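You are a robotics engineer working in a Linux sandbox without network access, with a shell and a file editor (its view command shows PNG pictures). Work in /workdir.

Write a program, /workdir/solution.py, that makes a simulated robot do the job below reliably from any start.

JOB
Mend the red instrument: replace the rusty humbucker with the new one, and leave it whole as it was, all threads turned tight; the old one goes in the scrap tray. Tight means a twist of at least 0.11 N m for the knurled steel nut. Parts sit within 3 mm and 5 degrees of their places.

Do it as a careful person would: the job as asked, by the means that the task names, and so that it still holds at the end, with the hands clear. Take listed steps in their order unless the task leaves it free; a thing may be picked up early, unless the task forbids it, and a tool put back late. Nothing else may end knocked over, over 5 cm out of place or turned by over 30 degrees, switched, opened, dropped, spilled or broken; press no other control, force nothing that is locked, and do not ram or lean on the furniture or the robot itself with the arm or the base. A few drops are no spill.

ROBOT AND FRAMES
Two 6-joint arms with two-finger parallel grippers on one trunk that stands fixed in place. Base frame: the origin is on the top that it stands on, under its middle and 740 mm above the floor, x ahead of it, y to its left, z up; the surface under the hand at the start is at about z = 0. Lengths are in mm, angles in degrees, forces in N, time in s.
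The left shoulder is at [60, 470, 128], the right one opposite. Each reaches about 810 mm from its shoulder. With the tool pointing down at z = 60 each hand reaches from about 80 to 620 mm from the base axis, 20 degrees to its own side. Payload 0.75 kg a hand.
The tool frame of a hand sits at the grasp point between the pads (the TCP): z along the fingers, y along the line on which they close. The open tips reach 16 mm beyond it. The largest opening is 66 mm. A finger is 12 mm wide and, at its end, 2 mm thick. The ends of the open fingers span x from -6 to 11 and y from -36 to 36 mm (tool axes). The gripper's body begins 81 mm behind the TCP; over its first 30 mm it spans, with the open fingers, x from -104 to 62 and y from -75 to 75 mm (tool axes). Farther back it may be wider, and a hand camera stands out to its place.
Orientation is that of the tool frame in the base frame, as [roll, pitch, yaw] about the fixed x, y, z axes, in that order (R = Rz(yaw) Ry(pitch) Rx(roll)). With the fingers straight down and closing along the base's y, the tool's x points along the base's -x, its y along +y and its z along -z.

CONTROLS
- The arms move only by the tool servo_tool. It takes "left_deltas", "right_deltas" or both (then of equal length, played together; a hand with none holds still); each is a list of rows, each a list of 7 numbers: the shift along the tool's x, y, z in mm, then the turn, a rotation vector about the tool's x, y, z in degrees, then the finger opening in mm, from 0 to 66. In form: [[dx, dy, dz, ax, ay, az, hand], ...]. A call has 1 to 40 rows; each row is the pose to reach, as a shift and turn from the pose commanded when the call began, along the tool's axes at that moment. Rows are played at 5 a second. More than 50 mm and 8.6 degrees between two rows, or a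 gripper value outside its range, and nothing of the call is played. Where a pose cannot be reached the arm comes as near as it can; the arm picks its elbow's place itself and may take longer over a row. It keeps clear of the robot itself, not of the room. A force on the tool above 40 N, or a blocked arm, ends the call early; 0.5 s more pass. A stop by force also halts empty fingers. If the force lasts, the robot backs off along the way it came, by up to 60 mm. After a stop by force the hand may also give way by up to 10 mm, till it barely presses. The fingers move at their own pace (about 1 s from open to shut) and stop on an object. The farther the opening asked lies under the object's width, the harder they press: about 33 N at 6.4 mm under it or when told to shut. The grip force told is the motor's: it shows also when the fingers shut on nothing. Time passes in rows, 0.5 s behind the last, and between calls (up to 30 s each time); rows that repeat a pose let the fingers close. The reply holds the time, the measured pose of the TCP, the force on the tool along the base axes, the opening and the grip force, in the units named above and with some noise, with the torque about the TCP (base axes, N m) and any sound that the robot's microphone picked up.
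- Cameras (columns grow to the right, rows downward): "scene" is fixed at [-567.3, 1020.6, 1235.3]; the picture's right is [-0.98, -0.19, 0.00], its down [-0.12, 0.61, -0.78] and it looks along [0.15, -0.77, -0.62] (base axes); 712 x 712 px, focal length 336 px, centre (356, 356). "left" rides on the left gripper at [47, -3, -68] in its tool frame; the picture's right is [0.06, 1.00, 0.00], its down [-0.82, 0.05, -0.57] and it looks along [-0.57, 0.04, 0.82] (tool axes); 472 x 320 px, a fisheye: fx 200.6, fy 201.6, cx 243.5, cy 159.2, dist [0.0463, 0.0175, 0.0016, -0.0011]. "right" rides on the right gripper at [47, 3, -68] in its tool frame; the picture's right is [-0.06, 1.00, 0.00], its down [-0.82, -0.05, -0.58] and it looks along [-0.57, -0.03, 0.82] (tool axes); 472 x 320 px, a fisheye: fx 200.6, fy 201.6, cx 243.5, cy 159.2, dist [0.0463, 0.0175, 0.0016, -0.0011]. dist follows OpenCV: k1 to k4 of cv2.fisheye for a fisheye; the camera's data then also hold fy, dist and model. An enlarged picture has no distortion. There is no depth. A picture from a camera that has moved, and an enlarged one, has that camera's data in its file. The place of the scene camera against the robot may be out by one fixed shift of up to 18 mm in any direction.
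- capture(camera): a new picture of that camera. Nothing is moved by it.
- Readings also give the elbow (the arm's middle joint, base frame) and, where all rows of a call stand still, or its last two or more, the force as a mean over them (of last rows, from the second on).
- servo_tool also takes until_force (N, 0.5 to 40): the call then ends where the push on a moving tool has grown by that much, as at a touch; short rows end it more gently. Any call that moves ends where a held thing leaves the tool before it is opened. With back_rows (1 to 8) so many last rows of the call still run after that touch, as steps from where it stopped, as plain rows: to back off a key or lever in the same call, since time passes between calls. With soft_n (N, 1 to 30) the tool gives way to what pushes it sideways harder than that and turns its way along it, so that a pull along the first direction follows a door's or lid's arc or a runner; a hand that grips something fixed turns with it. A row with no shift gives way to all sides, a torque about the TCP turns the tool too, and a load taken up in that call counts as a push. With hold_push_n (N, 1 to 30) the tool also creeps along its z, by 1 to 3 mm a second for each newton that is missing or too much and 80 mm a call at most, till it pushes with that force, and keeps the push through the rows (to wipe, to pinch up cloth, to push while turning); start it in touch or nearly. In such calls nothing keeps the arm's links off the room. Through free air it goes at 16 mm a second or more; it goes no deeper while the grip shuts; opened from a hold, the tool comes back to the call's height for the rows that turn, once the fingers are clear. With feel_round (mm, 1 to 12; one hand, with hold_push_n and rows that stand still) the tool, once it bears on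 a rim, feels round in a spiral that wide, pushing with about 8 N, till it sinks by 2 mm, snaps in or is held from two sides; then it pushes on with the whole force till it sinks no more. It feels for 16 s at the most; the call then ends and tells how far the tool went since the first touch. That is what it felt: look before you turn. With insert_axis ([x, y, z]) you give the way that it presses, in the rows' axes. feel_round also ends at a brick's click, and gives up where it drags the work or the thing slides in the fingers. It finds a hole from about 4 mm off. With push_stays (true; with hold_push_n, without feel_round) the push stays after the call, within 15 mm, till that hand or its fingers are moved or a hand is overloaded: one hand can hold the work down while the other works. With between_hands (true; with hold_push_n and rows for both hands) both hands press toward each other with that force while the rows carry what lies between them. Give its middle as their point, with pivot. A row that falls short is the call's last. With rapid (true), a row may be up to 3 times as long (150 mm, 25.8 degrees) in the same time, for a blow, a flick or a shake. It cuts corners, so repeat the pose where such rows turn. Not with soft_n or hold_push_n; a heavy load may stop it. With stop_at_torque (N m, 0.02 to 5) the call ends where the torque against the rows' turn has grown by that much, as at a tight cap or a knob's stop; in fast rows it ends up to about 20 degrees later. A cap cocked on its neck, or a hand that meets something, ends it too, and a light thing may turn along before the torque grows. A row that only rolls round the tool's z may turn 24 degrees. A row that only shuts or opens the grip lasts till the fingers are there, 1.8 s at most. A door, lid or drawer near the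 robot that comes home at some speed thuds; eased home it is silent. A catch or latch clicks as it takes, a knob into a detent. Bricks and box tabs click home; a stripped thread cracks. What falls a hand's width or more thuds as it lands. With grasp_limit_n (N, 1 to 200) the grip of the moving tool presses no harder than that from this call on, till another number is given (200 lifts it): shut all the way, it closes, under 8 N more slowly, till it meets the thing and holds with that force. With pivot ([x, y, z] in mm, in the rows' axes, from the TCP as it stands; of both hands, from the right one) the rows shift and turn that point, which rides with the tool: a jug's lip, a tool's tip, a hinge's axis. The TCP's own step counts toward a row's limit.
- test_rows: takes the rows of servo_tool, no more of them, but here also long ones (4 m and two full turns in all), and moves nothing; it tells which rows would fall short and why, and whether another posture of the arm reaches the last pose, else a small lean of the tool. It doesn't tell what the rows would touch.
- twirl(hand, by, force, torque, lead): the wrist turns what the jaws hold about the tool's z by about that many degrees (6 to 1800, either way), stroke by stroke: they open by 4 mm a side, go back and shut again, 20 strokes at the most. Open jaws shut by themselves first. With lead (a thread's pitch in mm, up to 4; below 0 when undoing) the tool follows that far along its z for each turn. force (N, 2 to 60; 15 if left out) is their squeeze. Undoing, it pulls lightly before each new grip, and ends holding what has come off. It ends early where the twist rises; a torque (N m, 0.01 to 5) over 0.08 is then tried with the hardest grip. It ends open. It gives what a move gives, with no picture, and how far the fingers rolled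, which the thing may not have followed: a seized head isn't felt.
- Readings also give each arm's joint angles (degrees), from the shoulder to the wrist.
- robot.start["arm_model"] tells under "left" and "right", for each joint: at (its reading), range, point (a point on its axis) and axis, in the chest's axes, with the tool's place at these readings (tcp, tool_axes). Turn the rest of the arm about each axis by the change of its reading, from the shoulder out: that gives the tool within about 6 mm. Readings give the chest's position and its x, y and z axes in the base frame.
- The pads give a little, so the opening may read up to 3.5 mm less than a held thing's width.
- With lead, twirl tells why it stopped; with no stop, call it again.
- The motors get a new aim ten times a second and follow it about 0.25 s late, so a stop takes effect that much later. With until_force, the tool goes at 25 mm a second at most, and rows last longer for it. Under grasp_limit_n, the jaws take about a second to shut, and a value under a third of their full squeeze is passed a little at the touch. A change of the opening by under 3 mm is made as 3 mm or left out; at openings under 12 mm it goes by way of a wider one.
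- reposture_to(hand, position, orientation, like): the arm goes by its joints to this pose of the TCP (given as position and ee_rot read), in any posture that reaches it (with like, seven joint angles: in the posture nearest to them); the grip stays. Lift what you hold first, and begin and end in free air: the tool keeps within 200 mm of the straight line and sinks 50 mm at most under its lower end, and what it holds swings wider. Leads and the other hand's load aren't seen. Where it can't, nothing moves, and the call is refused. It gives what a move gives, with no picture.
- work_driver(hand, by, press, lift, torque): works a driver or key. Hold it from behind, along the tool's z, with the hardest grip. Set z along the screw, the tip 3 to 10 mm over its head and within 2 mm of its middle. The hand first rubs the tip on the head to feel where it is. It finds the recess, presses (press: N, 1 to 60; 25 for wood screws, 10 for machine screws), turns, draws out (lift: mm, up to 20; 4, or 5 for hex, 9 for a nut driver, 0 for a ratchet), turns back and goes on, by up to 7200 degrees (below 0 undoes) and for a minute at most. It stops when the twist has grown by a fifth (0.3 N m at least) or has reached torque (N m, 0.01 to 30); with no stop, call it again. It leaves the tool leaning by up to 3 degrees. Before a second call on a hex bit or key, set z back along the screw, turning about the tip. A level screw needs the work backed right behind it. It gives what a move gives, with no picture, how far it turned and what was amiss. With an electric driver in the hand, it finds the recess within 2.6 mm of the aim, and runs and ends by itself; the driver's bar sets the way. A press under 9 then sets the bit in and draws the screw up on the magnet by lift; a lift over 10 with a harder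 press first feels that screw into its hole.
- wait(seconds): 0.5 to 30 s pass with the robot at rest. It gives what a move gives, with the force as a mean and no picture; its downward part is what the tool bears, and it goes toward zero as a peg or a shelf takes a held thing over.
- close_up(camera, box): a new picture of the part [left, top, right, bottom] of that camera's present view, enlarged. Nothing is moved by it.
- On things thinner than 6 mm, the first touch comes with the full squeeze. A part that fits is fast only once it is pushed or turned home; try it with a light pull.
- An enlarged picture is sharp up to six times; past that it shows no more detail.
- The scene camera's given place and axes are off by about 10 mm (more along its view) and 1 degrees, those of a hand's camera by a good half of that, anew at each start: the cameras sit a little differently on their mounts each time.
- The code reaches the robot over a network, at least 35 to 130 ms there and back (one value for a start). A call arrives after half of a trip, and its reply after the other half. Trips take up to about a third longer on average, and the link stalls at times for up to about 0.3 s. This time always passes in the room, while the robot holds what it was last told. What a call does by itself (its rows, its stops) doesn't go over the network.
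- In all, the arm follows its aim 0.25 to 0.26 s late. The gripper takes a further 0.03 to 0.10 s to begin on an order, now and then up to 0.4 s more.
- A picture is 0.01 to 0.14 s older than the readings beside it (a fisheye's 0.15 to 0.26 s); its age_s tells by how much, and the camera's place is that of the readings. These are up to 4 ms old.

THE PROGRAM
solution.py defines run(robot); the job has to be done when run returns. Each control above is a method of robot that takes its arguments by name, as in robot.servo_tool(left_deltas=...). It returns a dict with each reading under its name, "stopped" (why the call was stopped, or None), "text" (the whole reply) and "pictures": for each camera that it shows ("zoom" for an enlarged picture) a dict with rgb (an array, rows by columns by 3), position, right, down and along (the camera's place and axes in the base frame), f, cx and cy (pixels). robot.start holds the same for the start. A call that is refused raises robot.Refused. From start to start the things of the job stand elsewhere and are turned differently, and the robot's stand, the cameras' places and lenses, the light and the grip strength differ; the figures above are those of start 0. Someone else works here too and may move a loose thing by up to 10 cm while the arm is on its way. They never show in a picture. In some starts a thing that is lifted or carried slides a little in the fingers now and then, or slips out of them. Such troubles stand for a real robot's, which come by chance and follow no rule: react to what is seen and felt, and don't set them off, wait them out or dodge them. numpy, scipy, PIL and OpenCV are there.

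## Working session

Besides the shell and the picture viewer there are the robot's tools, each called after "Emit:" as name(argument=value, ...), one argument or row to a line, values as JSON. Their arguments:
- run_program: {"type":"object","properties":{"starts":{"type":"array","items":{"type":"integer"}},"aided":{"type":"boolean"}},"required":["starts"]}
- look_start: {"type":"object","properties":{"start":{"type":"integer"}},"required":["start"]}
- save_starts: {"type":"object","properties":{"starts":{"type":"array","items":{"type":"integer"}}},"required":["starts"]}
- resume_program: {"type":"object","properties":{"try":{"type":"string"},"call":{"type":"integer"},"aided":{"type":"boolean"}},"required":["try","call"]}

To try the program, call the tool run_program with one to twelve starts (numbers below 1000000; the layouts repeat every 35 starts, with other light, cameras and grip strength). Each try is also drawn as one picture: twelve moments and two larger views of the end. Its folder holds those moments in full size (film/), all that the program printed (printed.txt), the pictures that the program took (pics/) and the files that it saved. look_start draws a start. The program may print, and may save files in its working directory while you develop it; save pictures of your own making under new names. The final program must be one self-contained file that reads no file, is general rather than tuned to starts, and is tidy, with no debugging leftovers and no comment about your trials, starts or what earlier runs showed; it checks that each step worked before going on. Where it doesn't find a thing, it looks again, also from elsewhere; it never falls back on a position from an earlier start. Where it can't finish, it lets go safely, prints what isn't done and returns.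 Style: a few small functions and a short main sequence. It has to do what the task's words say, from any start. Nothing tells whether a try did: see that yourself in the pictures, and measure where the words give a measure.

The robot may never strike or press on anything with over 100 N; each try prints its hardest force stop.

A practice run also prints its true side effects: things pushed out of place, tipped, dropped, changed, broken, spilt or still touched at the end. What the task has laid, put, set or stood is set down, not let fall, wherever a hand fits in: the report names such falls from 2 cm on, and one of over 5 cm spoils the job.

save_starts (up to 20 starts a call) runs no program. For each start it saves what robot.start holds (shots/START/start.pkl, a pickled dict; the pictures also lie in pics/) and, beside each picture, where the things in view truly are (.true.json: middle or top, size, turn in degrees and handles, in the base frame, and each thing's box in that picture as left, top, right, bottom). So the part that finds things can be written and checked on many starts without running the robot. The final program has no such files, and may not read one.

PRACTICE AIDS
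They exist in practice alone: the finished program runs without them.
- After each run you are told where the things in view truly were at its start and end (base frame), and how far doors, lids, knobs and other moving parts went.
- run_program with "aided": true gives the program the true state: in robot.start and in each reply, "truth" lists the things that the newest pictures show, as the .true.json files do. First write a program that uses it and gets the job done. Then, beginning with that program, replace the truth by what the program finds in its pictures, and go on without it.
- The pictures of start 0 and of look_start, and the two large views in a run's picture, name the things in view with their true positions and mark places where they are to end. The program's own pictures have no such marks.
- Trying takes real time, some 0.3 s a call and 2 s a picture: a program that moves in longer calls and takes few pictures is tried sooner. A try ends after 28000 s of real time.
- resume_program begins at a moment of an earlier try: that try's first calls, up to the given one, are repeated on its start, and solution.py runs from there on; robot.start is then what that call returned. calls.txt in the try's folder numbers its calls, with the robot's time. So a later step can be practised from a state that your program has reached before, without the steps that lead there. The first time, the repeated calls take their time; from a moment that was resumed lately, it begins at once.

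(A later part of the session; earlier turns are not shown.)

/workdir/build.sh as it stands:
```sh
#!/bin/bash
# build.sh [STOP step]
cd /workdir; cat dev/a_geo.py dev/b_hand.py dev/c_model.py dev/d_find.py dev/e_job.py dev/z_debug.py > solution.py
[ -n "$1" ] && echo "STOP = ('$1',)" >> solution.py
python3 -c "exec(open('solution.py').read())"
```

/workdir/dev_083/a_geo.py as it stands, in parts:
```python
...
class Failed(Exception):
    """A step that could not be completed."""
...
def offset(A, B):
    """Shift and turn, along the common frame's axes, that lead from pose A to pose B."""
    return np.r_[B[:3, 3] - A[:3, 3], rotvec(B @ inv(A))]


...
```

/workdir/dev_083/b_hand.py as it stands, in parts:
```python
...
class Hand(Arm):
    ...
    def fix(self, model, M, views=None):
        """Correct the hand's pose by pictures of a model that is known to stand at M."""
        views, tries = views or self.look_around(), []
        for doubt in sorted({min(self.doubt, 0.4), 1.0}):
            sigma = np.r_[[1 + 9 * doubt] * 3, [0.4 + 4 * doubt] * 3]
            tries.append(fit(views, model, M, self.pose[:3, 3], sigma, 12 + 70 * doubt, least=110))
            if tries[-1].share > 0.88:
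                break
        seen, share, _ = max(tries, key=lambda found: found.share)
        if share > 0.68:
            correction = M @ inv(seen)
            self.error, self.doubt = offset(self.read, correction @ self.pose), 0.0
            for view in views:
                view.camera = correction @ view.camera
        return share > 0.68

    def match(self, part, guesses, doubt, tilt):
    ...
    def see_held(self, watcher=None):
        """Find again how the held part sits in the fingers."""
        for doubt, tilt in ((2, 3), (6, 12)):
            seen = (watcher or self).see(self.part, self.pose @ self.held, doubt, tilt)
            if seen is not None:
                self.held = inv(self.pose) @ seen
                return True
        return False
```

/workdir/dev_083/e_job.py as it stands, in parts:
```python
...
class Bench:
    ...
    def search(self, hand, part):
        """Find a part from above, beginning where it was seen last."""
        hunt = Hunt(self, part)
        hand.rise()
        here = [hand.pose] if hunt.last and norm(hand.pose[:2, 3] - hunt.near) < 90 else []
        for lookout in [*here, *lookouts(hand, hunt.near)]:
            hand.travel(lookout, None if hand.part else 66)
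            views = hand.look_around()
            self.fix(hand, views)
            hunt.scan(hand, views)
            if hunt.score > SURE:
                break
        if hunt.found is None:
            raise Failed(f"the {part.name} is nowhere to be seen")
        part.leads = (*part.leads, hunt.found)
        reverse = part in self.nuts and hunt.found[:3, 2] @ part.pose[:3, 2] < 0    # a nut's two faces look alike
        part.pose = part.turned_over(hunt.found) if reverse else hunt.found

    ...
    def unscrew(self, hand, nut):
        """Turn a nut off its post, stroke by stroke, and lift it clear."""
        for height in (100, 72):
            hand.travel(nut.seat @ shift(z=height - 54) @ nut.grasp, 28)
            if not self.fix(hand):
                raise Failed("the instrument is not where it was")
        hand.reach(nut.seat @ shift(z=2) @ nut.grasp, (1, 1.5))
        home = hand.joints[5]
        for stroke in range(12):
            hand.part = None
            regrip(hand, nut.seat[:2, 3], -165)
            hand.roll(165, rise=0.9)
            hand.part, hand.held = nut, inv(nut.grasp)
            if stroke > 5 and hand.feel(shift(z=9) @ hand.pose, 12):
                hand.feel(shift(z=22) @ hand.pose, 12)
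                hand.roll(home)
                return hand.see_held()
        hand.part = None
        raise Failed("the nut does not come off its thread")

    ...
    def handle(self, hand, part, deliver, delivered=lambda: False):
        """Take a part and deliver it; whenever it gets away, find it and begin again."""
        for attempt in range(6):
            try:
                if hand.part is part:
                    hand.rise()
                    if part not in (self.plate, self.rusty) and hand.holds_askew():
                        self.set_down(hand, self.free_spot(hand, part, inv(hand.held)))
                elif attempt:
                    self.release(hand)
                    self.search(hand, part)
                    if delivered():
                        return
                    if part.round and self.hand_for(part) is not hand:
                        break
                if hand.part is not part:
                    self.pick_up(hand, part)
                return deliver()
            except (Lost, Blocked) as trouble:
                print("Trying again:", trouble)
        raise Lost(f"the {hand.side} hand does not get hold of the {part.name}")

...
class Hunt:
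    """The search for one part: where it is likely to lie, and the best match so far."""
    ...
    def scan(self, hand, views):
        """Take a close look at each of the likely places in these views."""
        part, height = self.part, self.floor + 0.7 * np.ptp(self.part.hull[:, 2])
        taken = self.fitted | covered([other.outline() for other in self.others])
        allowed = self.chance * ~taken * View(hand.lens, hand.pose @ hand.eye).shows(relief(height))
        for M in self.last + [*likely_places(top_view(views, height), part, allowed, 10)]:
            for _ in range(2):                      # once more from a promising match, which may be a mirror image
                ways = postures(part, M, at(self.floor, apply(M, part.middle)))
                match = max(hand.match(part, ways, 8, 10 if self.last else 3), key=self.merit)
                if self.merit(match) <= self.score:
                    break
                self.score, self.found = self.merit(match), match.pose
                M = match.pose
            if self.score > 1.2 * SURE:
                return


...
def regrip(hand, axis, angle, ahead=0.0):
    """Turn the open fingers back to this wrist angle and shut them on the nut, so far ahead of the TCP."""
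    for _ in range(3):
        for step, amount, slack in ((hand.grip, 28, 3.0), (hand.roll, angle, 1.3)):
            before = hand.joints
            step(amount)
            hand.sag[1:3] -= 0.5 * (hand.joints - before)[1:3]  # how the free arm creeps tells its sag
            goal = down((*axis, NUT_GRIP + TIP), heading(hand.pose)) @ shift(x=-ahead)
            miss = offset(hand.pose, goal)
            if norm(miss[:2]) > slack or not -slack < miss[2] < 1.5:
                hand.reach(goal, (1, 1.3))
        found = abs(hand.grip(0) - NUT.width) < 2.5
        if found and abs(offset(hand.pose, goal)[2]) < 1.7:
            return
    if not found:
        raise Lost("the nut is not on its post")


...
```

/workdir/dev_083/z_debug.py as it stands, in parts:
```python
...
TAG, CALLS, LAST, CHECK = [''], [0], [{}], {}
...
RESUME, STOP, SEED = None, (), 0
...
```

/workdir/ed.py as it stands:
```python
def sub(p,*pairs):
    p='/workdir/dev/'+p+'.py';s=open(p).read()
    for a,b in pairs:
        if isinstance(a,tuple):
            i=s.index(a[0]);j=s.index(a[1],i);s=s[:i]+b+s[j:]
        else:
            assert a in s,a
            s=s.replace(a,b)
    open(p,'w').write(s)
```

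```bash
cd /workdir && cat dev/z_debug.py dev/c_model.py
```

```text
# ---------------------------------------------------------------- DEV ONLY
import pickle, base64, types, copy
np.set_printoptions(precision=2, suppress=True, linewidth=200)
LOG, MOVES = [], []
_fit, _move, _look = fit, Arm.move, Hand.picture
def fit(views, model, M, pivot, sigma, reach, **k):
    out = _fit(views, model, M, pivot, sigma, reach, **k)
    d = out[0] @ inv(M); pv = np.asarray(pivot, float)
    if not QUIET[0] or out.evidence > 2.5: print(f'   fit {getattr(model, "__name__", "?")} #{[getattr(v, "id", -1) for v in views]} share {out[1]:.2f} ev {out.evidence:.1f} d', apply(d, pv) - pv, rotvec(d))
    for v in views:
        if hasattr(v, 'id') and v.id < len(LOG):
            LOG[v.id]['fits'].append(dict(name=getattr(model, '__name__', '?'), M0=M, M=out[0], share=out[1], ev=out.evidence, camera=v.camera, pivot=pv, sigma=sigma, reach=reach, hidden=LOG[v.id]['fits'][0]['hidden'] if LOG[v.id]['fits'] else np.packbits(v.hidden),
                                          edges=[] if QUIET[0] and out.evidence < 1.5 else [apply(out[0], e[0]).astype(np.float32) for e in model(apply(inv(out[0]), v.camera[:3, 3]), v)]))
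    return out
def move(self, goal, *a, **k):
    import sys
    out = _move(self, goal, *a, **k); m = offset(self.pose, goal)
    print(f'  {self.side[0]} {sys._getframe(1).f_code.co_name} {goal[:3, 3].round(1)} miss {m[:3].round(1)} {m[3:].round(1)} gap {self.gap} c{CALLS[0]}', TEXT[0])
    return out
TEXT, QUIET = [''], [0]
_search = Bench.search
def search(*a):
    QUIET[0] = 1
    try: return _search(*a)
    finally: QUIET[0] = 0
Bench.search = search
DROP, RNG, DROPS = [None, 0], [None], {}
def look(self, *a, **k):
    v = _look(self, *a, **k); v.id = len(LOG)
    LOG.append(dict(side=self.side, pic=dict(v.lens, rgb=cv2.imencode('.png' if not QUIET[0] else '.jpg', v.lens['rgb'], [cv2.IMWRITE_JPEG_QUALITY, 95, cv2.IMWRITE_JPEG_SAMPLING_FACTOR, cv2.IMWRITE_JPEG_SAMPLING_FACTOR_444])[1]), camera=v.camera, read=self.read, pose=self.pose, eye=self.eye, gap=self.gap, fits=[], tag=TAG[0], truth=LAST[0].get('truth'), joints=self.joints, call=CALLS[0]))
    return v
_rows = Arm.play
def rows(self, *a, **k):
    import sys
    who = sys._getframe(1).f_code.co_name
    if self.part and DROP[0] is not None and who == 'move' and set(k) <= {'opening'} and sys._getframe(3).f_code.co_name in ('travel', 'rise', 'take'):
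        aims, here = a[0], self.aim
        for n, M in enumerate(aims):
            DROP[0] -= norm(offset(here, M)[:3]); here = M
            if DROP[0] < 0:
                DROP[0] = None if not DROP[1] else RNG[0].uniform(20, 300); DROP[1] = max(DROP[1] - 1, 0)
                rr = self.rows(aims[:n + 1]); key = list(rr)[0]
                if norm(rr[key][0][:3]) > 45: DROP[0] = 0; break
                for r in rr[key][max(n - 1, 0):]: r[6] = min(self.gap + 6, 66)
                self.call(self.robot.servo_tool, **rr); self.aim = aims[n]
                print('DROPPED', self.part.name, 'at', self.pose[:3, 3].round(), 'c', CALLS[0])
                _rows(self, [self.aim] * 2) if self.gap > self.part.width + 4 else 0; return _rows(self, [self.aim] * 2, 0)
    out = _rows(self, *a, **k); TEXT[0] = extra(out)[:150]
    MOVES.append(dict(side=self.side, aim=self.aim, read=self.read, q=self.solve(self.read), qa=self.solve(self.aim), F=out[self.side + '_ft_force'], T=out[self.side + '_wrist_torque'], by=who, tag=TAG[0], text=extra(out)))
    if who not in ('move', 'tune'):
        print(f'  {self.side[0]} {who} at {self.pose[:3, 3].round(1)} j6 {self.joints[5]} F {out[self.side + "_ft_force"]} Tz {out[self.side + "_wrist_torque"][2]} gap {self.gap} c{CALLS[0]}', TEXT[0])
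    return out
Arm.move, Hand.picture, Arm.play = move, look, rows
def traced(owner, name, show=lambda a, out: ''):
    f = getattr(owner, name) if owner else globals()[name]
    def g(*a, **k):
        out = f(*a, **k); print(f' > {name}', show(a, out)); return out
    setattr(owner, name, g) if owner else globals().__setitem__(name, g)
def brief(M): return None if M is None else np.r_[M[:3, 3], heading(M), norm(swing(M[:3, 2], (0, 0, 1)))].round(1)
traced(Arm, 'tune', lambda a, o: f'{a[0].side} sag {a[0].sag} friction {a[0].friction}')
traced(Hand, 'fix', lambda a, o: f'{o} {a[0].error}')
traced(Bench, 'search', lambda a, o: f'{a[2].name} {brief(a[2].pose)} mid {apply(a[2].pose, a[2].middle).round()} true {truth({"nut": "knurled steel nut", "knob": "dome knob"}.get(a[2].name, a[2].name), a[2].pose[:3, 3])}')
traced(Bench, 'free_spot', lambda a, o: brief(o))
traced(Bench, 'choose_grasp', lambda a, o: f'{brief(a[2].pose)} {offset(a[2].grasp, o[0])} {o[1]}')
traced(Bench, 'check_seated', lambda a, o: f'{a[2].name} {offset(a[2].seat, a[2].pose)}')
traced(Hand, 'see_held', lambda a, o: f'{o} {offset(inv(a[0].part.grasp), a[0].held)}')
traced(None, "notice_bore")
traced(None, 'screw_down', lambda a, o: f'{o:.3f}')
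TAG, CALLS, LAST, CHECK = [''], [0], [{}], {}
def tag(t): TAG[0] = t; print('==', t, 'call', CALLS[0])
def extra(reply):
    return ' | '.join(l for l in reply['text'].split('\n') if not l.startswith(("stops so far", 'left_', 'right_', 'chest', 'time_s', 'left joints', 'right joints')))
def truth(name, near=None):
    T = LAST[0].get('truth') or []; T = T['things'] if isinstance(T, dict) else T
    T = [t for t in T if t['name'] == name and 'centre' in t]
    if near is not None: T = sorted(T, key=lambda t: norm(np.array(t['centre'][:2]) - near[:2]))[:1]
    return [(t['centre'], t['yaw'], t['tilt'], t['foot_top_z']) for t in T]
class Spy:
    def __init__(s, robot): s.__dict__['r'] = robot
    def __getattr__(s, n):
        f = getattr(s.r, n)
        if n in ('start', 'Refused'): return f
        def g(**k):
            CALLS[0] += 1
            LAST[0] = f(**k)
            return LAST[0]
        return g
class P(pickle.Pickler):
    def persistent_id(s, o):
        if isinstance(o, Spy): return 'robot'
        if isinstance(o, np.ndarray) and o.ndim == 3 and o.shape[2] == 3 and o.shape[0] > 100: return ('im',) + o.shape
        if isinstance(o, type) and globals().get(o.__name__) is o: return ('g', o.__name__)
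        if isinstance(o, types.FunctionType) and globals().get(o.__name__) is o: return ('g', o.__name__)
def freeze(o):
    import io; b = io.BytesIO(); P(b).dump(o); return b.getvalue()
def thaw(b, robot):
    import io
    class U(pickle.Unpickler):
        def persistent_load(s, p):
            return robot if p == 'robot' else globals()[p[1]] if p[0] == 'g' else np.zeros(p[1:], np.uint8)
    return U(io.BytesIO(b)).load()
RESUME, STOP, SEED = None, (), 0
def steps():
    names = 'cameras find supplies pull0 pull1 undo0 undo1 undo2 lift scrap new refit nut0 nut1 nut2 knob0 knob1 clear'.split()
    return [(n, *s[1:]) for n, s in zip(names, STEPS)]
def t_new(bench):
    hand = bench.right; rest(bench.left)
    spot = bench.free_spot(hand, bench.new, NEW.grasp)
    def deliver():
        hand.travel(shift(z=39) @ bench.new.seat @ inv(hand.held)); bench.set_down(hand, spot)
    bench.handle(hand, bench.new, deliver)
def run(robot):
    robot = Spy(robot)
    try:
        if RESUME:
            name, CALLS[0], blob = RESUME
            job = thaw(base64.b64decode(blob), robot)
            job.barred = getattr(job, 'barred', covered([]))
            todo = steps()[[s[0] for s in steps()].index(name):]
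        else:
            job, todo = Bench(robot), steps()
        for name, step, *args in todo:
            tag(name)
            CHECK[name] = (CALLS[0], freeze(job))
            if name in STOP: break
            if RNG[0] is None: RNG[0] = np.random.default_rng(int(abs(robot.start['pictures']['left']['rgb'].sum() if 'left' in robot.start.get('pictures', {}) else CALLS[0])) + SEED)
            DROP[:] = [None, 0]
            if name in DROPS and RNG[0].uniform() < DROPS[name][0]: DROP[:] = [RNG[0].uniform(*DROPS[name][1:3]), DROPS[name][3]]
            carry_out(job, step, *args)
        print('FINISHED')
    except Failed as e:
        import traceback; print('FAILED', TAG[0], e, '||', extra({'text': '', **LAST[0]})[:300], [f.name for f in traceback.extract_tb(e.__traceback__)])
    except Exception:
        import traceback; print('FAILED CRASH', TAG[0], traceback.format_exc())
    finally:
        pickle.dump(LOG, open('log.pkl', 'wb'))
        pickle.dump(MOVES, open('moves.pkl', 'wb'))
        pickle.dump(CHECK, open('check.pkl', 'wb'))
        print('. ' * 5 + '\n' * 3000)


# ---------------------------------------------------------------- shapes of the instrument and its parts
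# The instrument's frame has its origin on the bench under the humbucker, x toward
# the thumb rest and y toward the neck pocket. A loose part's origin is under its middle.

BODY_TOP, PLATE_TOP, BUSH_TOP, KNOB_SEAT, SHAFT_TOP = 50.0, 52.0, 61.0, 62.0, 73.2
PLATE = at_height([
    (94.0, -25.0), (94.9, -21.0), (94.4, -9.2), (91.9, 12.4), (89.5, 24.1), (87.2, 27.5), (80.0, 31.0),
    (66.7, 34.9), (55.1, 37.3), (45.3, 37.9), (-13.9, 38.1), (-37.5, 40.2), (-44.5, 44.1), (-52.8, 60.0),
    (-60.9, 86.4), (-66.9, 101.0), (-71.1, 105.1), (-80.9, 105.5), (-96.4, 102.8), (-107.6, 99.2),
    (-111.8, 95.2), (-117.2, 80.4), (-122.8, 59.4), (-126.3, 44.0), (-127.4, 34.3), (-127.4, 14.5),
    (-126.6, -15.0), (-125.6, -30.8), (-124.0, -36.5), (-119.5, -40.4), (-110.2, -43.7), (-100.4, -45.4),
    (-88.6, -45.8), (15.9, -46.2), (55.4, -45.6), (67.1, -44.5), (78.2, -40.0), (88.9, -31.2)], PLATE_TOP)
BODY = at_height([
    (-75, 139), (-104, 122), (-122, 94), (-131, 38), (-130, -44), (-145, -94), (-150, -150), (-144, -186),
    (-122, -230), (-102, -244), (54, -244), (100, -220), (131, -190), (138, -130), (130, -14), (120, 14),
    (96, 34), (14, 50), (9, 99), (-31, 108)], BODY_TOP)
POSTS = np.array([(-89.0, 78.0), (-96.0, 28.0), (-100.0, -20.0)])
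SHAFTS = [circle((*post, SHAFT_TOP), 5, 8)[0] for post in POSTS]
FITTINGS = [rectangle(*sides, 66, trim=0)[0] for sides in (
    (-43, -23, -274, -228), (-127, -85, -77, -57), (85, 132, -112, -92),         # clamps
    (-40, 40, -178, -138), (-44, 44, -120, -74))]                                # bridge and its pickup
TRAY_WALLS = [apply(spin(z=turn), box((62, 65), (-65, 65), (30,))[[0, 2, 3, 1]]) for turn in (0, 90, 180, 270)]
CAVITY = rectangle(-43.35, 43.35, -19.6, 19.4, BODY_TOP)
PICKUP_SEAT = shift(z=36)
PICKUP_RIM = rectangle(-34.8, 34.8, -18.8, 18.8, trim=5)
POLE_PITCH = 10.19
POLES = [circle((POLE_PITCH * (k - 2.5), y, 26.64), 2.56, 12) for k in range(6) for y in (-9.19, 9.19)]
POLES = [np.concatenate(part) for part in zip(*POLES)]
PICKUP_CASE = box((-35, 35), (-19, 19), (0, 26))
ROUNDED_CASE = np.concatenate([circle(corner, 4, 16)[0] for corner in box((-31, 31), (-15, 15), (0, 26))])
EARS = [box((35 * end, 43 * end), (-6.3, 6.3), (0, 12)) for end in (-1, 1)]
PICKUP_HULL = np.concatenate([PICKUP_CASE, *EARS])
NUT_HULL = lathed([(8.22, 0), (8.56, 0.34), (8.56, 7.66), (8.22, 8)])
KNOB_HULL = lathed([(10.35, 0), (10.13, 14.5), (8, 15.9), (5.5, 17), (3, 17.7)])
KNURL = np.concatenate([circle((0, 0, z), 10.15, 60)[0] for z in (2, 5, 8, 11)])
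PLATE_RIM = polyline(PLATE, 2.0)
WINDOW = rectangle(-36.1, 36.1, -20.05, 20.05, PLATE_TOP, trim=4)
REST_FOOT = rectangle(61.3, 71, -29, 24, PLATE_TOP, trim=4)


def plate_edges(eye):
    """The plate's rim, where the thumb rest does not hide it, and the foot of the thumb rest."""
    return [(*in_sight(PLATE_RIM, eye, box((59, 73), (-30, 25), (52, 67))), cream_tone),
            (*facing(REST_FOOT, eye), shade_tone)]


def plate_model(eye, view):
    return plate_edges(eye) + [(*circle((*post, PLATE_TOP), 5.23, 24), shade_tone) for post in POSTS]


def body_model(eye, view):
    """Bridge pickup, bridge and neck pocket."""
    return [(*rectangle(-34.1, 34.5, -115.4, -78.2, 60.3), silver_tone),
            (*rectangle(-39.9, 39.6, -177.5, -138.2, 53.3), silver_tone),
            (*polyline(at_height([(-30.1, 100), (-30.1, 46.6), (10, 46.6)], BODY_TOP), 2, False, 2), on_red_tone)]


def posts_model(eye, view):
    return [(*circle((*POSTS[2], BUSH_TOP), 2.95, 16), shade_tone),
            *[(*circle((*post, SHAFT_TOP), 2, 16), any_tone) for post in POSTS[:2]]]


def closed_model(eye, view):
    return body_model(eye, view) + plate_edges(eye) + [(*facing(WINDOW, eye), shade_tone)]


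def open_model(eye, view):
    return body_model(eye, view) + posts_model(eye, view) + [(*CAVITY, any_tone)]


def pickup_model(eye, pole_tone, colour):
    """The poles and the far rim, or, where these are turned away, the outlines of the case and its brass ears."""
    if unit(eye - (0, 0, 26))[2] < 0.25:
        case = in_sight(silhouette(ROUNDED_CASE, eye, 2.2), eye, EARS[int(eye[0] > 0)])
        axis = 1 + abs(eye[1:]).argmax()
        faces = [ear[(ear - ear.mean(0))[:, axis] * eye[axis] > 0] for ear in EARS]
        return [(*case, lambda inside, _: colour(inside)),
                *[(*in_sight(silhouette(face, eye), eye, PICKUP_CASE), brass_tone) for face in faces]]
    X, along = prism(PICKUP_RIM, 0, 25.9, eye)
    return [(*POLES, pole_tone), (X[X[:, 2] > 0], along[X[:, 2] > 0], any_tone)]


def new_model(eye, view):
    return pickup_model(eye, light_tone, blackish)


def rusty_model(eye, view):
    return pickup_model(eye, shade_tone, brownish)


def nut_model(eye, view):
    face = (0, 0, 8 * (eye[2] > 4))
    bore = circle(face, 5.0) if abs(unit(eye - face)[2]) > 0.2 else circle(face, 5.0, 0)
    rim = facing(circle(face, 8.22, 48), eye)
    return [(*silhouette(NUT_HULL, eye), shade_tone), (*bore, any_tone), (*rim, any_tone)]


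def knob_model(eye, view):
    """The outline and the near rim; from the side also the knurl, and from below the bore."""
    sight = unit(eye - (0, 0, 9))
    rims = [rim for rim, shown in (((10.13, 14.5), sight[2] > -0.3), ((10.3, 12.4), abs(sight[2]) < 0.6),
                                   ((10.35, 0), sight[2] < -0.15)) if shown]
    knurl = KNURL[(KNURL[:, :2] @ sight[:2] > 7) & (abs(sight[2]) < 0.5)]
    return [(*silhouette(KNOB_HULL, eye), any_tone), (knurl, 0 * knurl + (0, 0, 1), any_tone),
            (*circle((0, 0, 0), 3.5, 36 * (sight[2] < -0.25)), any_tone),
            *[(*facing(circle((0, 0, z), radius, 60), eye), any_tone) for radius, z in rims]]


def tray_model(eye, view):
    X, along = prism(rectangle(-65, 65, -65, 65, spacing=3, trim=12), 0, 30, eye)
    return [(X, along, yellow_tone)]


@dataclass(eq=False)
class Part:
    """A loose part: how it looks, how it is held, and where it was seen last."""
    name: str
    model: object                   # its edges, for fitting
    hull: np.ndarray                # points that enclose it
    likeness: object                # how much each place of a map looks like it
    turns: tuple                    # the turns about the upright that leave it looking the same
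    tilts: tuple = ()               # how it may lie after a fall: (tilt, so many ways round)
    width: float = 0.0              # the opening that reads when it is held
    grasp: np.ndarray = None        # the tool's pose on it
    slide: float = 0.0              # how far along it the fingers may also take it
    other_grasps: tuple = ()        # for when it has fallen over
    share: float = 0.6              # so much of its outline must be seen
    slack: float = 4.5              # so far above its seat it may seem to be when it is in
    seat: np.ndarray = None         # its place on the instrument
    pose: np.ndarray = None
    leads: tuple = ()               # the poses that earlier searches took it to have

    @property
    def round(self):
        return len(self.turns) > 4

    @property
    def top(self):
        return self.hull[:, 2].max()

    @property
    def middle(self):
        return (self.hull.min(0) + self.hull.max(0)) / 2

    @property
    def footprint(self):
        points = self.hull[:, :2].astype(np.float32)
        return cv2.convexHull(points)[:, 0] if np.ptp(self.hull[:, 2]) else points

    def span(self, grasp):
        """The opening that reads when it is held by this grasp."""
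        return self.top - 0.6 if self.other_grasps and abs(grasp[2, 1]) > 0.7 else self.width

    def laid(self, M, place):
        """Its pose, turned as M is, with its middle over the place and its lowest point at that height."""
        low = np.r_[apply(M, self.middle)[:2], apply(M, self.hull)[:, 2].min()]
        return shift(*(place - low)) @ M

    def settled(self, M):
        """Its pose once it has tipped from M onto the nearest face."""
        tilt = swing(M[:3, 2], (0, 0, 1))
        place = np.r_[apply(M, self.middle)[:2], apply(M, self.hull)[:, 2].min()]
        return self.laid(spin(*unit(tilt) * wrap(norm(tilt), 90)) @ M, place)

    def turned_over(self, M):
        """Its pose with the two ends of its widest part swapped."""
        radii = norm(self.hull[:, :2], axis=1)
        return M @ shift(z=self.hull[radii > 0.9 * radii.max(), 2].max()) @ spin(x=180)

    def distance(self, A, B):
        """How far apart two of its poses lie on the map."""
        return norm((apply(A, self.middle) - apply(B, self.middle))[:2])

    def fit(self, view, M, sigma, reach):
        """Its match near M in a view; a row of poles may have been matched one off."""
        best = fit([view], self.model, M, apply(M, self.middle), sigma, reach)
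        for x in (POLE_PITCH, -POLE_PITCH) if self.slide else ():
            while 0.4 < best.share < 0.9:
                M = best.pose @ shift(x=x)
                other = fit([view], self.model, M, apply(M, self.middle), (1, 1, 2, 2, 2, 1), 12)
                if other.share < best.share + 0.03:
                    break
                best = other
        return best

    def outline(self):
        """The outline of its top, as it lies."""
        points = apply(self.pose, self.hull)
        return at_height(cv2.convexHull(points[:, :2].astype(np.float32))[:, 0], points[:, 2].max())


ANY_TURN = tuple(range(-180, 180, 30))
NEW = Part("new humbucker", new_model, PICKUP_HULL, black_spot, (0, 180), ((25, 8), (90, 4), (180, 1)),
           37.4, down((0, 0, 17.5 + TIP)), 24,
           [shift(z=13) @ spin(x=roll) @ down((0, 0, depth + TIP)) for roll, depth in ((90, 8), (179, 2))])
RUSTY = replace(NEW, name="rusty humbucker", model=rusty_model, likeness=brownish)
NUT = Part("nut", nut_model, NUT_HULL, small_spot, ANY_TURN, ((25, 8), (90, 16)),
           16.0, down((0, 0, 2 + TIP)), share=0.5, slack=2.2)
KNOB = Part("knob", knob_model, KNOB_HULL, small_spot, ANY_TURN, ((25, 8), (90, 24), (180, 1)),
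            20.0, down((0, 0, 4 + TIP)))
TRAY = Part("scrap tray", tray_model, box((-65, 65), (-65, 65), (0, 30)), yellowish, (0, 90, 180, 270))
THUMB_REST = shift(65.5, 4, 56.5) @ spin(x=-30) @ down((0, 0, TIP), -90)
COVER = Part("scratch plate", plate_model, PLATE, creamy, (0,), ((12, 8),), 11.2, THUMB_REST)
```

```bash
cd /workdir && cat dev/a_geo.py
```

```text
"""Replace the rusty humbucker of the red guitar body with the new one.

The arms' readings are off by millimetres and degrees, so every fine step is
aimed by fitting known outlines (fingers, plate, body, parts) to hand-camera
pictures. Poses are 4x4 matrices; lengths are mm and angles degrees.
"""
from contextlib import suppress
from dataclasses import dataclass, replace
from itertools import product
from typing import NamedTuple

import cv2
import numpy as np
from numpy.linalg import inv, norm
from scipy.ndimage import gaussian_filter1d
from scipy.spatial.transform import Rotation


class Failed(Exception):
    """A step that could not be completed."""


class Lost(Failed):
    """A loose part is not where it should be, or has left the fingers."""


class Blocked(Failed):
    """A hand has met something on its way."""


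# ---------------------------------------------------------------- geometry

def pose(R=np.eye(3), p=(0, 0, 0)):
    M = np.eye(4)
    M[:3, :3], M[:3, 3] = R, p
    return M


def shift(x=0.0, y=0.0, z=0.0):
    return pose(p=(x, y, z))


def spin(x=0.0, y=0.0, z=0.0):
    return pose(Rotation.from_rotvec((x, y, z), degrees=True).as_matrix())


def rotvec(M):
    return Rotation.from_matrix(M[:3, :3]).as_rotvec(degrees=True)


def apply(M, X):
    return np.asarray(X, float) @ M[:3, :3].T + M[:3, 3]


def unit(v):
    return v / (norm(v, axis=-1, keepdims=True) + 1e-12)


def nudge(x, pivot):
    """The motion that turns by x[3:] about pivot and then shifts by x[:3]."""
    return shift(*(pivot + x[:3])) @ spin(*x[3:]) @ shift(*-pivot)


def offset(A, B):
    """Shift and turn, along the common frame's axes, that lead from pose A to pose B."""
    return np.r_[B[:3, 3] - A[:3, 3], rotvec(B @ inv(A))]


def moved(A, x):
    return nudge(np.asarray(x, float), A[:3, 3]) @ A


def heading(M):
    return np.degrees(np.arctan2(M[1, 1], M[0, 1])) - 90


def swing(a, b):
    """The least turn that takes direction a to direction b, as a rotation vector."""
    axis = np.cross(a, b)
    return unit(axis + 1e-6 * np.cross(a, (1, 0, 0))) * np.degrees(np.arctan2(norm(axis), np.dot(a, b)))


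def slant(M):
    """How far a pose is from standing upright, lying on its side or lying upside down."""
    return abs(wrap(norm(swing(M[:3, 2], (0, 0, 1))), 90))


def wrap(angle, period=360):
    return (angle + period / 2) % period - period / 2


def ramp(v, zero, one):
    return np.clip((v - zero) / (one - zero), 0, 1)


def down(point, yaw=0.0):
    """Tool pose with the fingers straight down; at yaw 0 the camera looks along +x."""
    return shift(*point) @ spin(z=yaw) @ spin(y=180)


# ---------------------------------------------------------------- fitting outlines to pictures

def camera_pose(pic):
    axes = np.c_[pic["right"], pic["down"], pic["along"]]
    return pose(Rotation.from_matrix(axes).as_matrix(), pic["position"])


def pixels(lens, v):
    """Where points, given in the camera's frame, lie in its picture."""
    if "dist" not in lens:
        return v[..., :2] / np.maximum(v[..., 2:], 1) * lens["f"] + (lens["cx"], lens["cy"])
    angle = np.arctan2(norm(v[..., :2], axis=-1), v[..., 2])[..., None]
    bent = angle * np.polyval([*lens["dist"][::-1], 1], angle ** 2)
    return unit(v[..., :2]) * bent * (lens["f"], lens["fy"]) + (lens["cx"], lens["cy"])


class View:
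    """A picture with the pose of its camera and a mask of what the hand hides."""

    def __init__(self, pic, camera):
        self.lens, self.camera = pic, camera
        self.rgb = pic["rgb"].astype(np.float32)
        self.hidden = np.zeros(self.rgb.shape[:2], np.uint8)

    def project(self, X):
        return pixels(self.lens, apply(inv(self.camera), X))

    def hide(self, X, margin=4):
        hull = cv2.convexHull(self.project(X).clip(-9999, 9999).astype(np.int32))
        cv2.fillConvexPoly(self.hidden, hull, 1)
        cv2.polylines(self.hidden, [hull], True, 1, 2 * margin)

    def shows(self, X):
        uv = self.project(X)
        inside = ((uv > 3) & (uv < np.array(self.hidden.shape[::-1]) - 4)).all(-1)
        inside &= apply(inv(self.camera), X)[..., 2] > 20
        u, v = np.moveaxis(np.where(inside[..., None], uv, 0).astype(int), -1, 0)
        return inside & (self.hidden[v, u] == 0)

    def colours(self, X):
        """Colours at a 2-D array of points; black where they are not shown."""
        rgb = cv2.remap(self.rgb, self.project(X).astype(np.float32), None, cv2.INTER_LINEAR)
        return rgb * self.shows(X)[..., None]


def colour_steps(rgb, uv, normal, reach, tone):
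    """Offsets and weights of the four likeliest edges along each normal."""
    step = 0.5 if reach < 10 else 1.0
    s = np.arange(-reach - 4, reach + 4.01, step)
    line = (uv[:, None] + normal[:, None] * s[:, None]).astype(np.float32)
    side = (normal[:, None, ::-1] * (1, -1)).astype(np.float32)
    profile = sum(cv2.remap(rgb, line + k * side, None, cv2.INTER_LINEAR, borderMode=cv2.BORDER_REPLICATE)
                  for k in (-1, 0, 1)) / 3
    slope = norm(gaussian_filter1d(profile, 0.8 / step, axis=1, order=1), axis=2) / step
    m = int(3 / step)
    a, b, c = slope[:, m - 1:-m - 1], slope[:, m:-m], slope[:, m + 1:1 - m]
    weight = ((b > a) & (b >= c)) * ramp(b, 2, 8) * tone(profile[:, :-2 * m], profile[:, 2 * m:])
    place = s[m:-m] + step * np.clip(0.5 * (a - c) / np.minimum(a - 2 * b + c, -1e-6), -0.5, 0.5)
    best = np.argsort(-weight * (1 + b / 200), 1)[:, :4]
    return np.take_along_axis(place, best, 1), np.take_along_axis(weight, best, 1)


def measure(views, model, M, pivot, reach):
    """Edges near the model's outline, and how they move with the model's pose."""
    found = [(np.zeros((0, 6)), np.zeros((0, 4)), np.zeros((0, 4)))]
    for view in views:
        for X, along, tone in model(apply(inv(M), view.camera[:3, 3]), view):
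            X, along = apply(M, X), along @ M[:3, :3].T
            shown = view.shows(X)
            if not shown.any():
                continue
            X, along = X[shown], along[shown]
            v, uv = apply(inv(view.camera), X), view.project(X)
            normal = unit(view.project(X + 0.05 * along) - uv)[:, ::-1] * (-1, 1)
            g = np.c_[normal, -(normal * v[:, :2]).sum(1) / v[:, 2]] * view.lens["f"] / v[:, 2:]
            g = g @ view.camera[:3, :3].T
            found.append((np.c_[g, np.radians(np.cross(X - pivot, g))],
                          *colour_steps(view.rgb, uv, normal, reach, tone)))
    return [np.concatenate(part) for part in zip(*found)]


class Match(NamedTuple):
    """A fitted pose, the share of the visible outline that lies on edges, and that outline's points."""
    pose: np.ndarray
    share: float = 0.0
    count: int = 0

    @property
    def evidence(self):
        """How far it stands out from a match by chance."""
        return (self.share - 0.45) * np.sqrt(self.count)


def fit(views, model, M, pivot, sigma, reach, least=30):
    """Adjust the model's pose M until its outline lies on the pictures' edges.

    model(eye, view) lists edges as (points, directions, tone), with the inside
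    on their left; sigma is the doubt about M (shift, turn about pivot) and reach
    the first search range in pixels.
    """
    pivot, total = np.asarray(pivot, float), np.zeros(6)
    prior = np.diag(1 / np.square(sigma))
    rng = np.random.default_rng(0)
    for reach in [r for r in (80, 50, 25, 12, 5) if r <= reach] + [2]:
        J, place, weight = measure(views, model, nudge(total, pivot) @ M, pivot + total[:3], reach)
        if len(J) < least:
            return Match(M)
        spread = inv(prior + J.T @ J / len(J) / (reach / 4) ** 2)
        x = rng.multivariate_normal(np.zeros(6), spread, 40 if reach > 2 else 1)
        x[0] = 0
        for width in np.geomspace(reach / 4, max(reach / 10, 0.4), 10):
            miss = place - (x @ J.T)[..., None]
            share = weight * np.exp(-0.5 * (miss / width) ** 2)
            support = share.sum(2) + 0.05
            share /= support[..., None] * (3 * width) ** 2
            pull = (share * miss).sum(2) @ J - (total + x) @ prior
            x += np.linalg.solve((J.T * share.sum(2)[:, None]) @ J + prior, pull[..., None])[..., 0]
        best = np.argmax(np.log(support).sum(1) / 9 - 0.5 * ((total + x) ** 2 @ prior).sum(1))
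        total += x[best]
    close = abs(miss[best]) < np.maximum(1.2, 0.2 * norm(J[:, :3], axis=1, keepdims=True))
    return Match(nudge(total, pivot) @ M, (close & (weight > 0.2)).any(1).mean(), len(J))


def polyline(P, spacing, closed=True, trim=0.0):
    """Sample points and directions along a line through the points P."""
    P = np.asarray(P, float)
    X, along = [], []
    for a, b in zip(P, np.roll(P, -1, 0) if closed else P[1:]):
        d, length = unit(b - a), norm(b - a) - 2 * trim
        n = max(round(length / spacing), 1)
        X += [a + d * (trim + length * (k + 0.5) / n) for k in range(n)]
        along += [d] * n
    return np.array(X), np.array(along)


def at_height(P, z):
    return np.c_[P, np.full(len(P), z)]


def circle(centre, radius, n=36):
    a = np.linspace(0, 2 * np.pi, n, endpoint=False)
    return centre + radius * np.c_[np.cos(a), np.sin(a), 0 * a], np.c_[-np.sin(a), np.cos(a), 0 * a]


def around(M, radius):
    """Eight poses in a level ring round the pose M."""
    return [shift(*step) @ M for step in circle(0, radius, 8)[0]]


def rectangle(x0, x1, y0, y1, z=0.0, spacing=2.0, trim=2.0):
    return polyline(at_height([(x0, y0), (x1, y0), (x1, y1), (x0, y1)], z), spacing, trim=trim)


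def prism(rim, low, high, eye):
    """The silhouette of an upright prism as it is seen from above."""
    X, along = rim
    return np.c_[X[:, :2], np.where(np.cross(along, eye - X)[:, 2] < 0, low, high)], along


def facing(rim, eye):
    """The sides of an outline that face the eye."""
    X, along = rim
    keep = np.cross(along, unit(eye - X))[:, 2] < -0.1
    return X[keep], along[keep]


def in_sight(line, eye, corners):
    """The part of a line that a box does not hide from the eye."""
    X, along = line
    t = (np.array([corners.min(0), corners.max(0)])[:, None] - X) / (eye - X + 1e-9)
    keep = np.maximum(t.min(0).max(1), 0) > t.max(0).min(1)
    return X[keep], along[keep]


def silhouette(points, eye, spacing=1.1):
    """The outline of a convex body as the eye sees it."""
    rays = points - eye
    ahead = unit(rays.mean(0))
    right = unit(np.cross(ahead, (0.1, 0.2, 1)))
    flat = rays @ np.c_[right, np.cross(right, ahead)] * norm(rays.mean(0)) / (rays @ ahead)[:, None]
    ring = cv2.convexHull(flat.astype(np.float32), returnPoints=False)[:, 0]
    ring = np.r_[ring, ring[0]]
    run = np.cumsum(norm(np.diff(flat[ring], axis=0, prepend=flat[ring[:1]]), axis=1))
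    steps = np.interp(np.arange(spacing / 2, run[-1], spacing), run, range(len(ring)))
    a, b = points[ring[steps.astype(int)]], points[ring[steps.astype(int) + 1]]
    return a + (b - a) * (steps % 1)[:, None], unit(b - a)


def lathed(profile, n=48):
    """Points on a body of revolution with this profile of (radius, height)."""
    return np.concatenate([circle((0, 0, z), radius, n)[0] for radius, z in profile])


def box(x, y, z):
    return np.array([(a, b, c) for a in x for b in y for c in z], float)


# Tones: how well the colours inside and outside of an edge suit it.

def dark_tone(a, b):
    return ramp(a.max(-1), 95, 65) * ramp(b.max(-1) - a.max(-1), 8, 30)


def creamy(c):
    r, g, b = np.moveaxis(c + 1, -1, 0)
    return ramp(g / r, 0.8, 0.88) * ramp(g, 60, 90) * ramp(g / b, 0.9, 0.96)


def reddish(c):
    return ramp(c[..., 0] / (c[..., 1:].max(-1) + 8), 1.25, 1.7)


def yellowish(c):
    r, g, b = np.moveaxis(c + 1, -1, 0)
    return ramp(b / g, 0.62, 0.45) * ramp(g / r, 0.55, 0.65)


def brownish(c):
    r, g, b = np.moveaxis(cv2.blur(c, (3, 3)) + 1, -1, 0)
    return ramp(abs(r / g - 1.55), 0.5, 0.38) * ramp(abs(g / b - 1.4), 0.38, 0.28) * ramp(g, 170, 140)


def blackish(c):
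    return ramp(c.max(-1), 140, 110) * ramp(c.max(-1) / (c.min(-1) + 5), 1.7, 1.4)


def oddness(rgb, reach):
    """How much each colour of a map differs from nearly all those so many cells away, unless it is the body's red."""
    tone = np.log(cv2.blur(rgb, (3, 3)) + 20)
    steps = circle(0, reach, 16)[0][:, :2].round().astype(int)
    gaps = np.sort([norm(tone - np.roll(tone, step, (0, 1)), axis=-1) for step in steps], 0)
    return ramp(gaps[1], 0.05, 0.33) * ramp(rgb[..., 0] / (rgb[..., 1:].max(-1) + 8), 2.1, 1.7)


def small_spot(rgb):
    return oddness(rgb, 13)


def black_spot(rgb):
    return oddness(rgb, 30) * blackish(rgb)


def yellow_tone(a, b):
    return ramp(yellowish(a) - yellowish(b), 0.1, 0.5)


def brass_tone(a, b):
    return yellowish(a) * ramp(a[..., 0] - b[..., 0], 5, 25)


def cream_tone(a, b):
    return creamy(a) * (0.3 + 0.7 * ramp(a[..., 1] - b[..., 1], 10, 40))


def silver_tone(a, b):
    return light_tone(a, b) * ramp(a[..., 1] / (a[..., 0] + 1), 0.8, 0.9)


def on_red_tone(a, b):
    return np.maximum(ramp(reddish(b) - reddish(a), 0.2, 0.6), 0.5 * ramp(b.min(-1) - a.max(-1), 20, 60))


def light_tone(a, b):
    return ramp(a[..., 1] - b[..., 1], 8, 30)


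def shade_tone(a, b):
    return light_tone(b, a)


def any_tone(a, b):
    return np.ones(a.shape[:-1])
```

```bash
cd /workdir && cat dev/d_find.py; cat sm.sh st.sh dl.sh
```

```text
# ---------------------------------------------------------------- finding things on the bench

CELL = 2.0                          # of the map of the bench within the arms' reach
GRID = np.stack(np.meshgrid(np.arange(0, 680, CELL), np.arange(-600, 600, CELL), indexing="ij"), -1)


def cells(points):
    return np.round((np.asarray(points)[..., :2] - GRID[0, 0]) / CELL).astype(np.int32)[..., ::-1]


def at(chart, points):
    """What a map holds at these points."""
    return chart[tuple(np.clip(cells(points)[..., ::-1], 0, np.array(chart.shape) - 1).T)]


def covered(outlines):
    """The map's cells that lie inside of these outlines."""
    mask = np.zeros(GRID.shape[:2], np.uint8)
    for outline in outlines:
        cv2.fillPoly(mask, [cells(outline)], 1)
    return mask > 0


def widened(mask, by):
    return cv2.dilate(mask.astype(np.uint8), np.ones((2 * by + 1,) * 2)) > 0


def shadow(points, eye):
    """The map's cells that a convex thing hides from the eye."""
    flat = eye + (points - eye) * eye[2] / (eye[2] - points[:, 2:])
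    return covered([cv2.convexHull(flat[:, :2].astype(np.float32))[:, 0]])


def clearings(bare, radius, cost, most):
    """Places that are bare for this radius round them, the cheapest first."""
    free = (cv2.distanceTransform(bare.astype(np.uint8), cv2.DIST_L2, 5) * CELL > radius) & (cost < most)
    places = []
    while free.any():
        places.append(GRID[free][cost[free].argmin()])
        free &= norm(GRID - places[-1], axis=-1) > 20
    return places


def relief(height):
    return np.dstack([GRID, np.broadcast_to(height, GRID.shape[:2])])


def top_view(views, height):
    """The pictures as one map, with what they show taken to lie at this height; black where unseen."""
    X = relief(height)
    rgb = np.zeros(X.shape, np.float32)
    for view in views:
        rgb = np.where(rgb.any(-1, keepdims=True), rgb, view.colours(X))
    return rgb


def likely_places(rgb, part, allowed, count):
    """Where, and how turned, the part's footprint stands out most from its surroundings."""
    seen = rgb.any(-1).astype(np.float32)
    half = int(norm(part.footprint, axis=1).max() / CELL) + 8
    likeness = part.likeness(rgb).astype(np.float32) * seen
    yaws = [0] if part.round else np.arange(0, 360 / len(part.turns), 10)
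    scores = []
    for yaw in yaws:
        inside = np.zeros((2 * half + 1,) * 2, np.float32)
        outline = apply(spin(z=yaw), at_height(part.footprint, 0))[:, 1::-1] / CELL + half
        cv2.fillPoly(inside, [np.round(16 * outline).astype(np.int32)], 1, shift=4)
        ring = cv2.dilate(inside, np.ones((11, 11))) - cv2.dilate(inside, np.ones((3, 3)))
        (a, shown), (b, around) = [[cv2.filter2D(m, -1, k / k.sum(), borderType=cv2.BORDER_CONSTANT)
                                    for m in (likeness, seen)] for k in (inside, ring)]
        scores.append((a / (shown + 0.01) - b / (around + 0.01)) * ramp(shown, 0.4, 0.9) * (around > 0.3))
    best, score = np.argmax(scores, 0), np.max(scores, 0) * allowed
    for _ in range(count):
        cell = np.unravel_index(score.argmax(), score.shape)
        if score[cell] < 0.05:
            return
        yield shift(*GRID[cell]) @ spin(z=yaws[best[cell]])
        score[norm(GRID - GRID[cell], axis=-1) < 0.7 * half * CELL] = 0


def lookouts(hand, near):
    """Poses from which the hand's camera sees the bench round a point, then farther off."""
    side = 1 if hand.side == "left" else -1
    for dx, dy, lean in ((0, 0, 15), (0, 20, -32), (70, -40, 25), (0, -130, 0), (0, 130, -10),
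                         (0, -130, -32), (90, 130, 25)):
        x, y = np.clip(near[0], 250, 310) + dx, side * np.clip(side * near[1] + dy, 80, 420)
        lookout = down((x, y, 200)) @ spin(y=-lean)
        if hand.solve(hand.reading_for(lookout), margin=12) is not None:
            yield lookout


def clearance(points, obstacles):
    """How far the points stay from upright obstacles, each given by the outline of its top."""
    room = np.inf
    for outline in obstacles:
        polygon = outline[:, :2].astype(np.float32)
        for x, y, _ in points[points[:, 2] < outline[0, 2] + 1]:
            room = min(room, -cv2.pointPolygonTest(polygon, (x, y), True))
    return room


def postures(part, M, floor):
    """The ways that a part may have come to rest near M: upright, aslant, on its side, upside down."""
    tilts = [way for tilt, count in part.tilts if part.pose is not None for way in circle(0, tilt, count)[0]]
    place = np.r_[apply(M, part.middle)[:2], floor]
    ways = [part.laid(spin(z=heading(M)) @ spin(*tilt), place) for tilt in [(0, 0, 0), *tilts]]
    return ways + around(ways[0], 14)


def lean_of(M):
    """The turn that would point the tool straight down."""
    return swing(M[:3, 2], (0, 0, -1))


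def headroom(M, gap):
    """How far the tool could sink from pose M before its fingers or its body come too near to the bench."""
    shape = hand_shape(gap)
    return (apply(M, shape)[:, 2] - np.interp(TIP - shape[:, 2], (0, 80), (1.5, 9))).min()


def grasps(part, floor):
    """Ways to take a part as it lies: (awkwardness, its pose as turned, the tool's pose)."""
    pinch = np.array([0, 0, TIP - 3])
    slides = np.unique(np.linspace(-part.slide, part.slide, 5))
    rolls = (0, 11, -11, 22, -22) if part.slide else (0,)
    for (rank, grasp), turn, slide, pitch, roll in product(enumerate([part.grasp, *part.other_grasps]), part.turns,
                                                           slides, range(-180, 180, 15), rolls):
        lying = part.pose @ spin(z=turn)
        goal = lying @ shift(x=slide) @ grasp @ nudge(np.r_[0, 0, 0, roll, 0, 0], pinch)
        goal = goal @ nudge(np.r_[0, 0, 0, 0, pitch, 0], pinch)
        lean = norm(lean_of(goal))
        if lean < 52 and (lift := max(0, floor - headroom(goal, part.width + 12))) < 7:
            unusual = rank + (abs(slide) + abs(pitch + 7)) / 12 + abs(roll) / 4
            yield unusual + lean / 40 + abs(wrap(heading(goal))) / 200, lying, shift(z=lift) @ goal


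def righted(part, grasp):
    """The postures in which this grasp can set a part down so that it does not tip back, the most upright first;
    each with the tool's pose for taking it on from there."""
    lean, ways = lean_of(grasp), []
    for tilt in (0, 20, 35, 90, 105, 180) if part.round else (0, 20, 35, 47, 122):
        if (-40 if tilt in (90, 180) else -15) < norm(lean) - tilt < (58 if part.round else 62):
            posture = part.laid(spin(*unit(lean) * tilt), np.zeros(3))
            stalled = tilt > max(50, norm(lean) - 20)                   # then the next grasp has to lean
            onward = nudge(np.r_[0, 0, 0, unit(lean) * 35 * stalled], part.middle) @ part.grasp
            ways.append((headroom(posture @ grasp, part.span(grasp) + 11), posture, onward))
    need = min(-1, max(way[0] for way in ways))
    return [way[1:] for way in ways if way[0] >= need]
#!/bin/bash
# sm.sh RUNPREFIX : one line per start + troubles
for d in /workdir/runs/$1_start*; do echo "$(basename $d): $(grep -E 'FAILED|FINISHED' $d/printed.txt | head -1 | sed 's/||.*\[/ [/' | cut -c1-260) [$(grep '^==' $d/printed.txt | tail -1)] $(grep '> screw_down' $d/printed.txt | awk '{printf "%s ",$3}') $(grep -c 'heard: snap' $d/printed.txt) snaps $(grep -o 'heard: [a-z ]*' $d/printed.txt | grep -v 'snap\|pop' | tr '\n' ' ')"; awk '/^== /{t=$2} /^Trying|^Beginning|see_held False|^DROPPED/{print "   ",t,$0} /> search/{if(t!="supplies")print "   ",t,$0}' $d/printed.txt | grep -v 'Trying again.*slipped' | sed 's/False.*/False/; s/  */ /g; s/\.0\b//g; s/Trying again: the//; s/ > search [a-z ]*\[/ found [/' | cut -c1-150 | uniq -c | sed 's/^ *1 //'; grep -A25 'CRASH' $d/printed.txt | grep -v '^$' | tail -7; done
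#!/bin/bash
# st.sh RUN_startN TAG [width]: compact log of one step
awk -v T="$2" '/^== /{f=($2==T)} f' /workdir/runs/$1/printed.txt | grep -v '^$' | grep -v 'fit closed_model\|fit open_model' | sed 's/stopped in row/SIR/; s/the force on the tool changed by as much as was asked.*//; s/  */ /g' | awk 'function fl(){if(n==1)printf "%s\n",line; else if(n>1){run=run" "last":"best}; n=0} function fr(){if(run!="")print "  (best ev"run")"; run=""} / fit /{id=$3; if(id==last){if($7+0>best+0)best=$7; n++; next} fl(); last=id;best=$7;n=1;line=$0; next} {fl(); fr(); last=""; print}' | cut -c1-${3:-150}
#!/bin/bash
grep 'HELD\|DROPPED\|^Trying\|^Beginning\|> search\|choose_grasp\|FAILED\|FINISHED\|free_spot' runs/$1/printed.txt | sed 's/  */ /g; s/\.0\b//g; s/ mid \[[^]]*\]//' | cut -c1-${2:-150}
```

```bash
cd /workdir && cat > /tmp/e.py <<'E'
from ed import sub
sub('b_hand',
('''        seen, share, _ = max(tries, key=lambda found: found.share)
        if share > 0.68:
            correction = M @ inv(seen)
            self.error, self.doubt = offset(self.read, correction @ self.pose), 0.0
            for view in views:
                view.camera = correction @ view.camera
        return share > 0.68
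''','''        best = max(tries, key=lambda found: found.share)
        correction = M @ inv(best.pose)
        size = norm(offset(self.pose, correction @ self.pose))
        if best.share < 0.68 or best.evidence < 3 + size / 6:    # a large correction needs more proof
            return False
        self.error, self.doubt = offset(self.read, correction @ self.pose), 0.0
        for view in views:
            view.camera = correction @ view.camera
        return True
'''),
('''        for doubt, tilt in ((2, 3), (6, 12)):
''','''        for doubt, tilt in ((2, 3), (6, 12), (10, 12))[:3 if watcher else 2]:
'''))
sub('e_job',
('''        hunt = Hunt(self, part)
''','''        hunt = Hunt(self, part)
        if part is self.plate:                      # a loose plate may hide the cavity and the posts
            self.model = body_model
'''),
('''        raise Failed("the instrument is not where it was")

    def onto_posts''','''        raise Failed("the instrument is not where it was")
    bench.model = body_model

    def onto_posts'''),
('''        for attempt in range(6):
            if not self.watcher''','''        for attempt in range(4):
            if not self.watcher'''),
('''    for _ in range(3):
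        try:
            return step''','''    for _ in range(2):
        try:
            return step'''))
sub('z_debug',
('''            CALLS[0] += 1
''','''            CALLS[0] += 1
            if CALLS[0] > LIMIT: raise RuntimeError('call limit')
'''),
('RESUME, STOP, SEED = None, (), 0','RESUME, STOP, SEED, LIMIT = None, (), 0, 2600'))
E
PYTHONPATH=. python3 /tmp/e.py && ./build.sh && for r in runs/083_start*; do echo $r $(wc -l < $r/calls.txt); done; grep -h '^==' runs/083_start178/printed.txt | tr '\n' ' '
```

```text
runs/083_start178 1196
runs/083_start179 1135
runs/083_start180 1207
runs/083_start181 1184
runs/083_start182 1176
runs/083_start183 1250
runs/083_start184 1134
runs/083_start185 1267
runs/083_start186 7518
runs/083_start187 1147
runs/083_start188 1333
runs/083_start189 1251
== cameras call 0 == find call 24 == supplies call 41 == pull0 call 62 == pull1 call 108 == undo0 call 153 == undo1 call 222 == undo2 call 297 == lift call 379 == scrap call 403 == new call 443 == refit call 532 == nut0 call 581 == nut1 call 735 == nut2 call 890 == knob0 call 1045 == knob1 call 1112 == clear call 1188 
```

```bash
cd /workdir && ./build.sh nut0 && cat >> solution.py <<'E'
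DROPS = dict(lift=(1,10,200,0), refit=(1,10,250,0))
LIMIT = 1300
E
```

```text
(no output)
```

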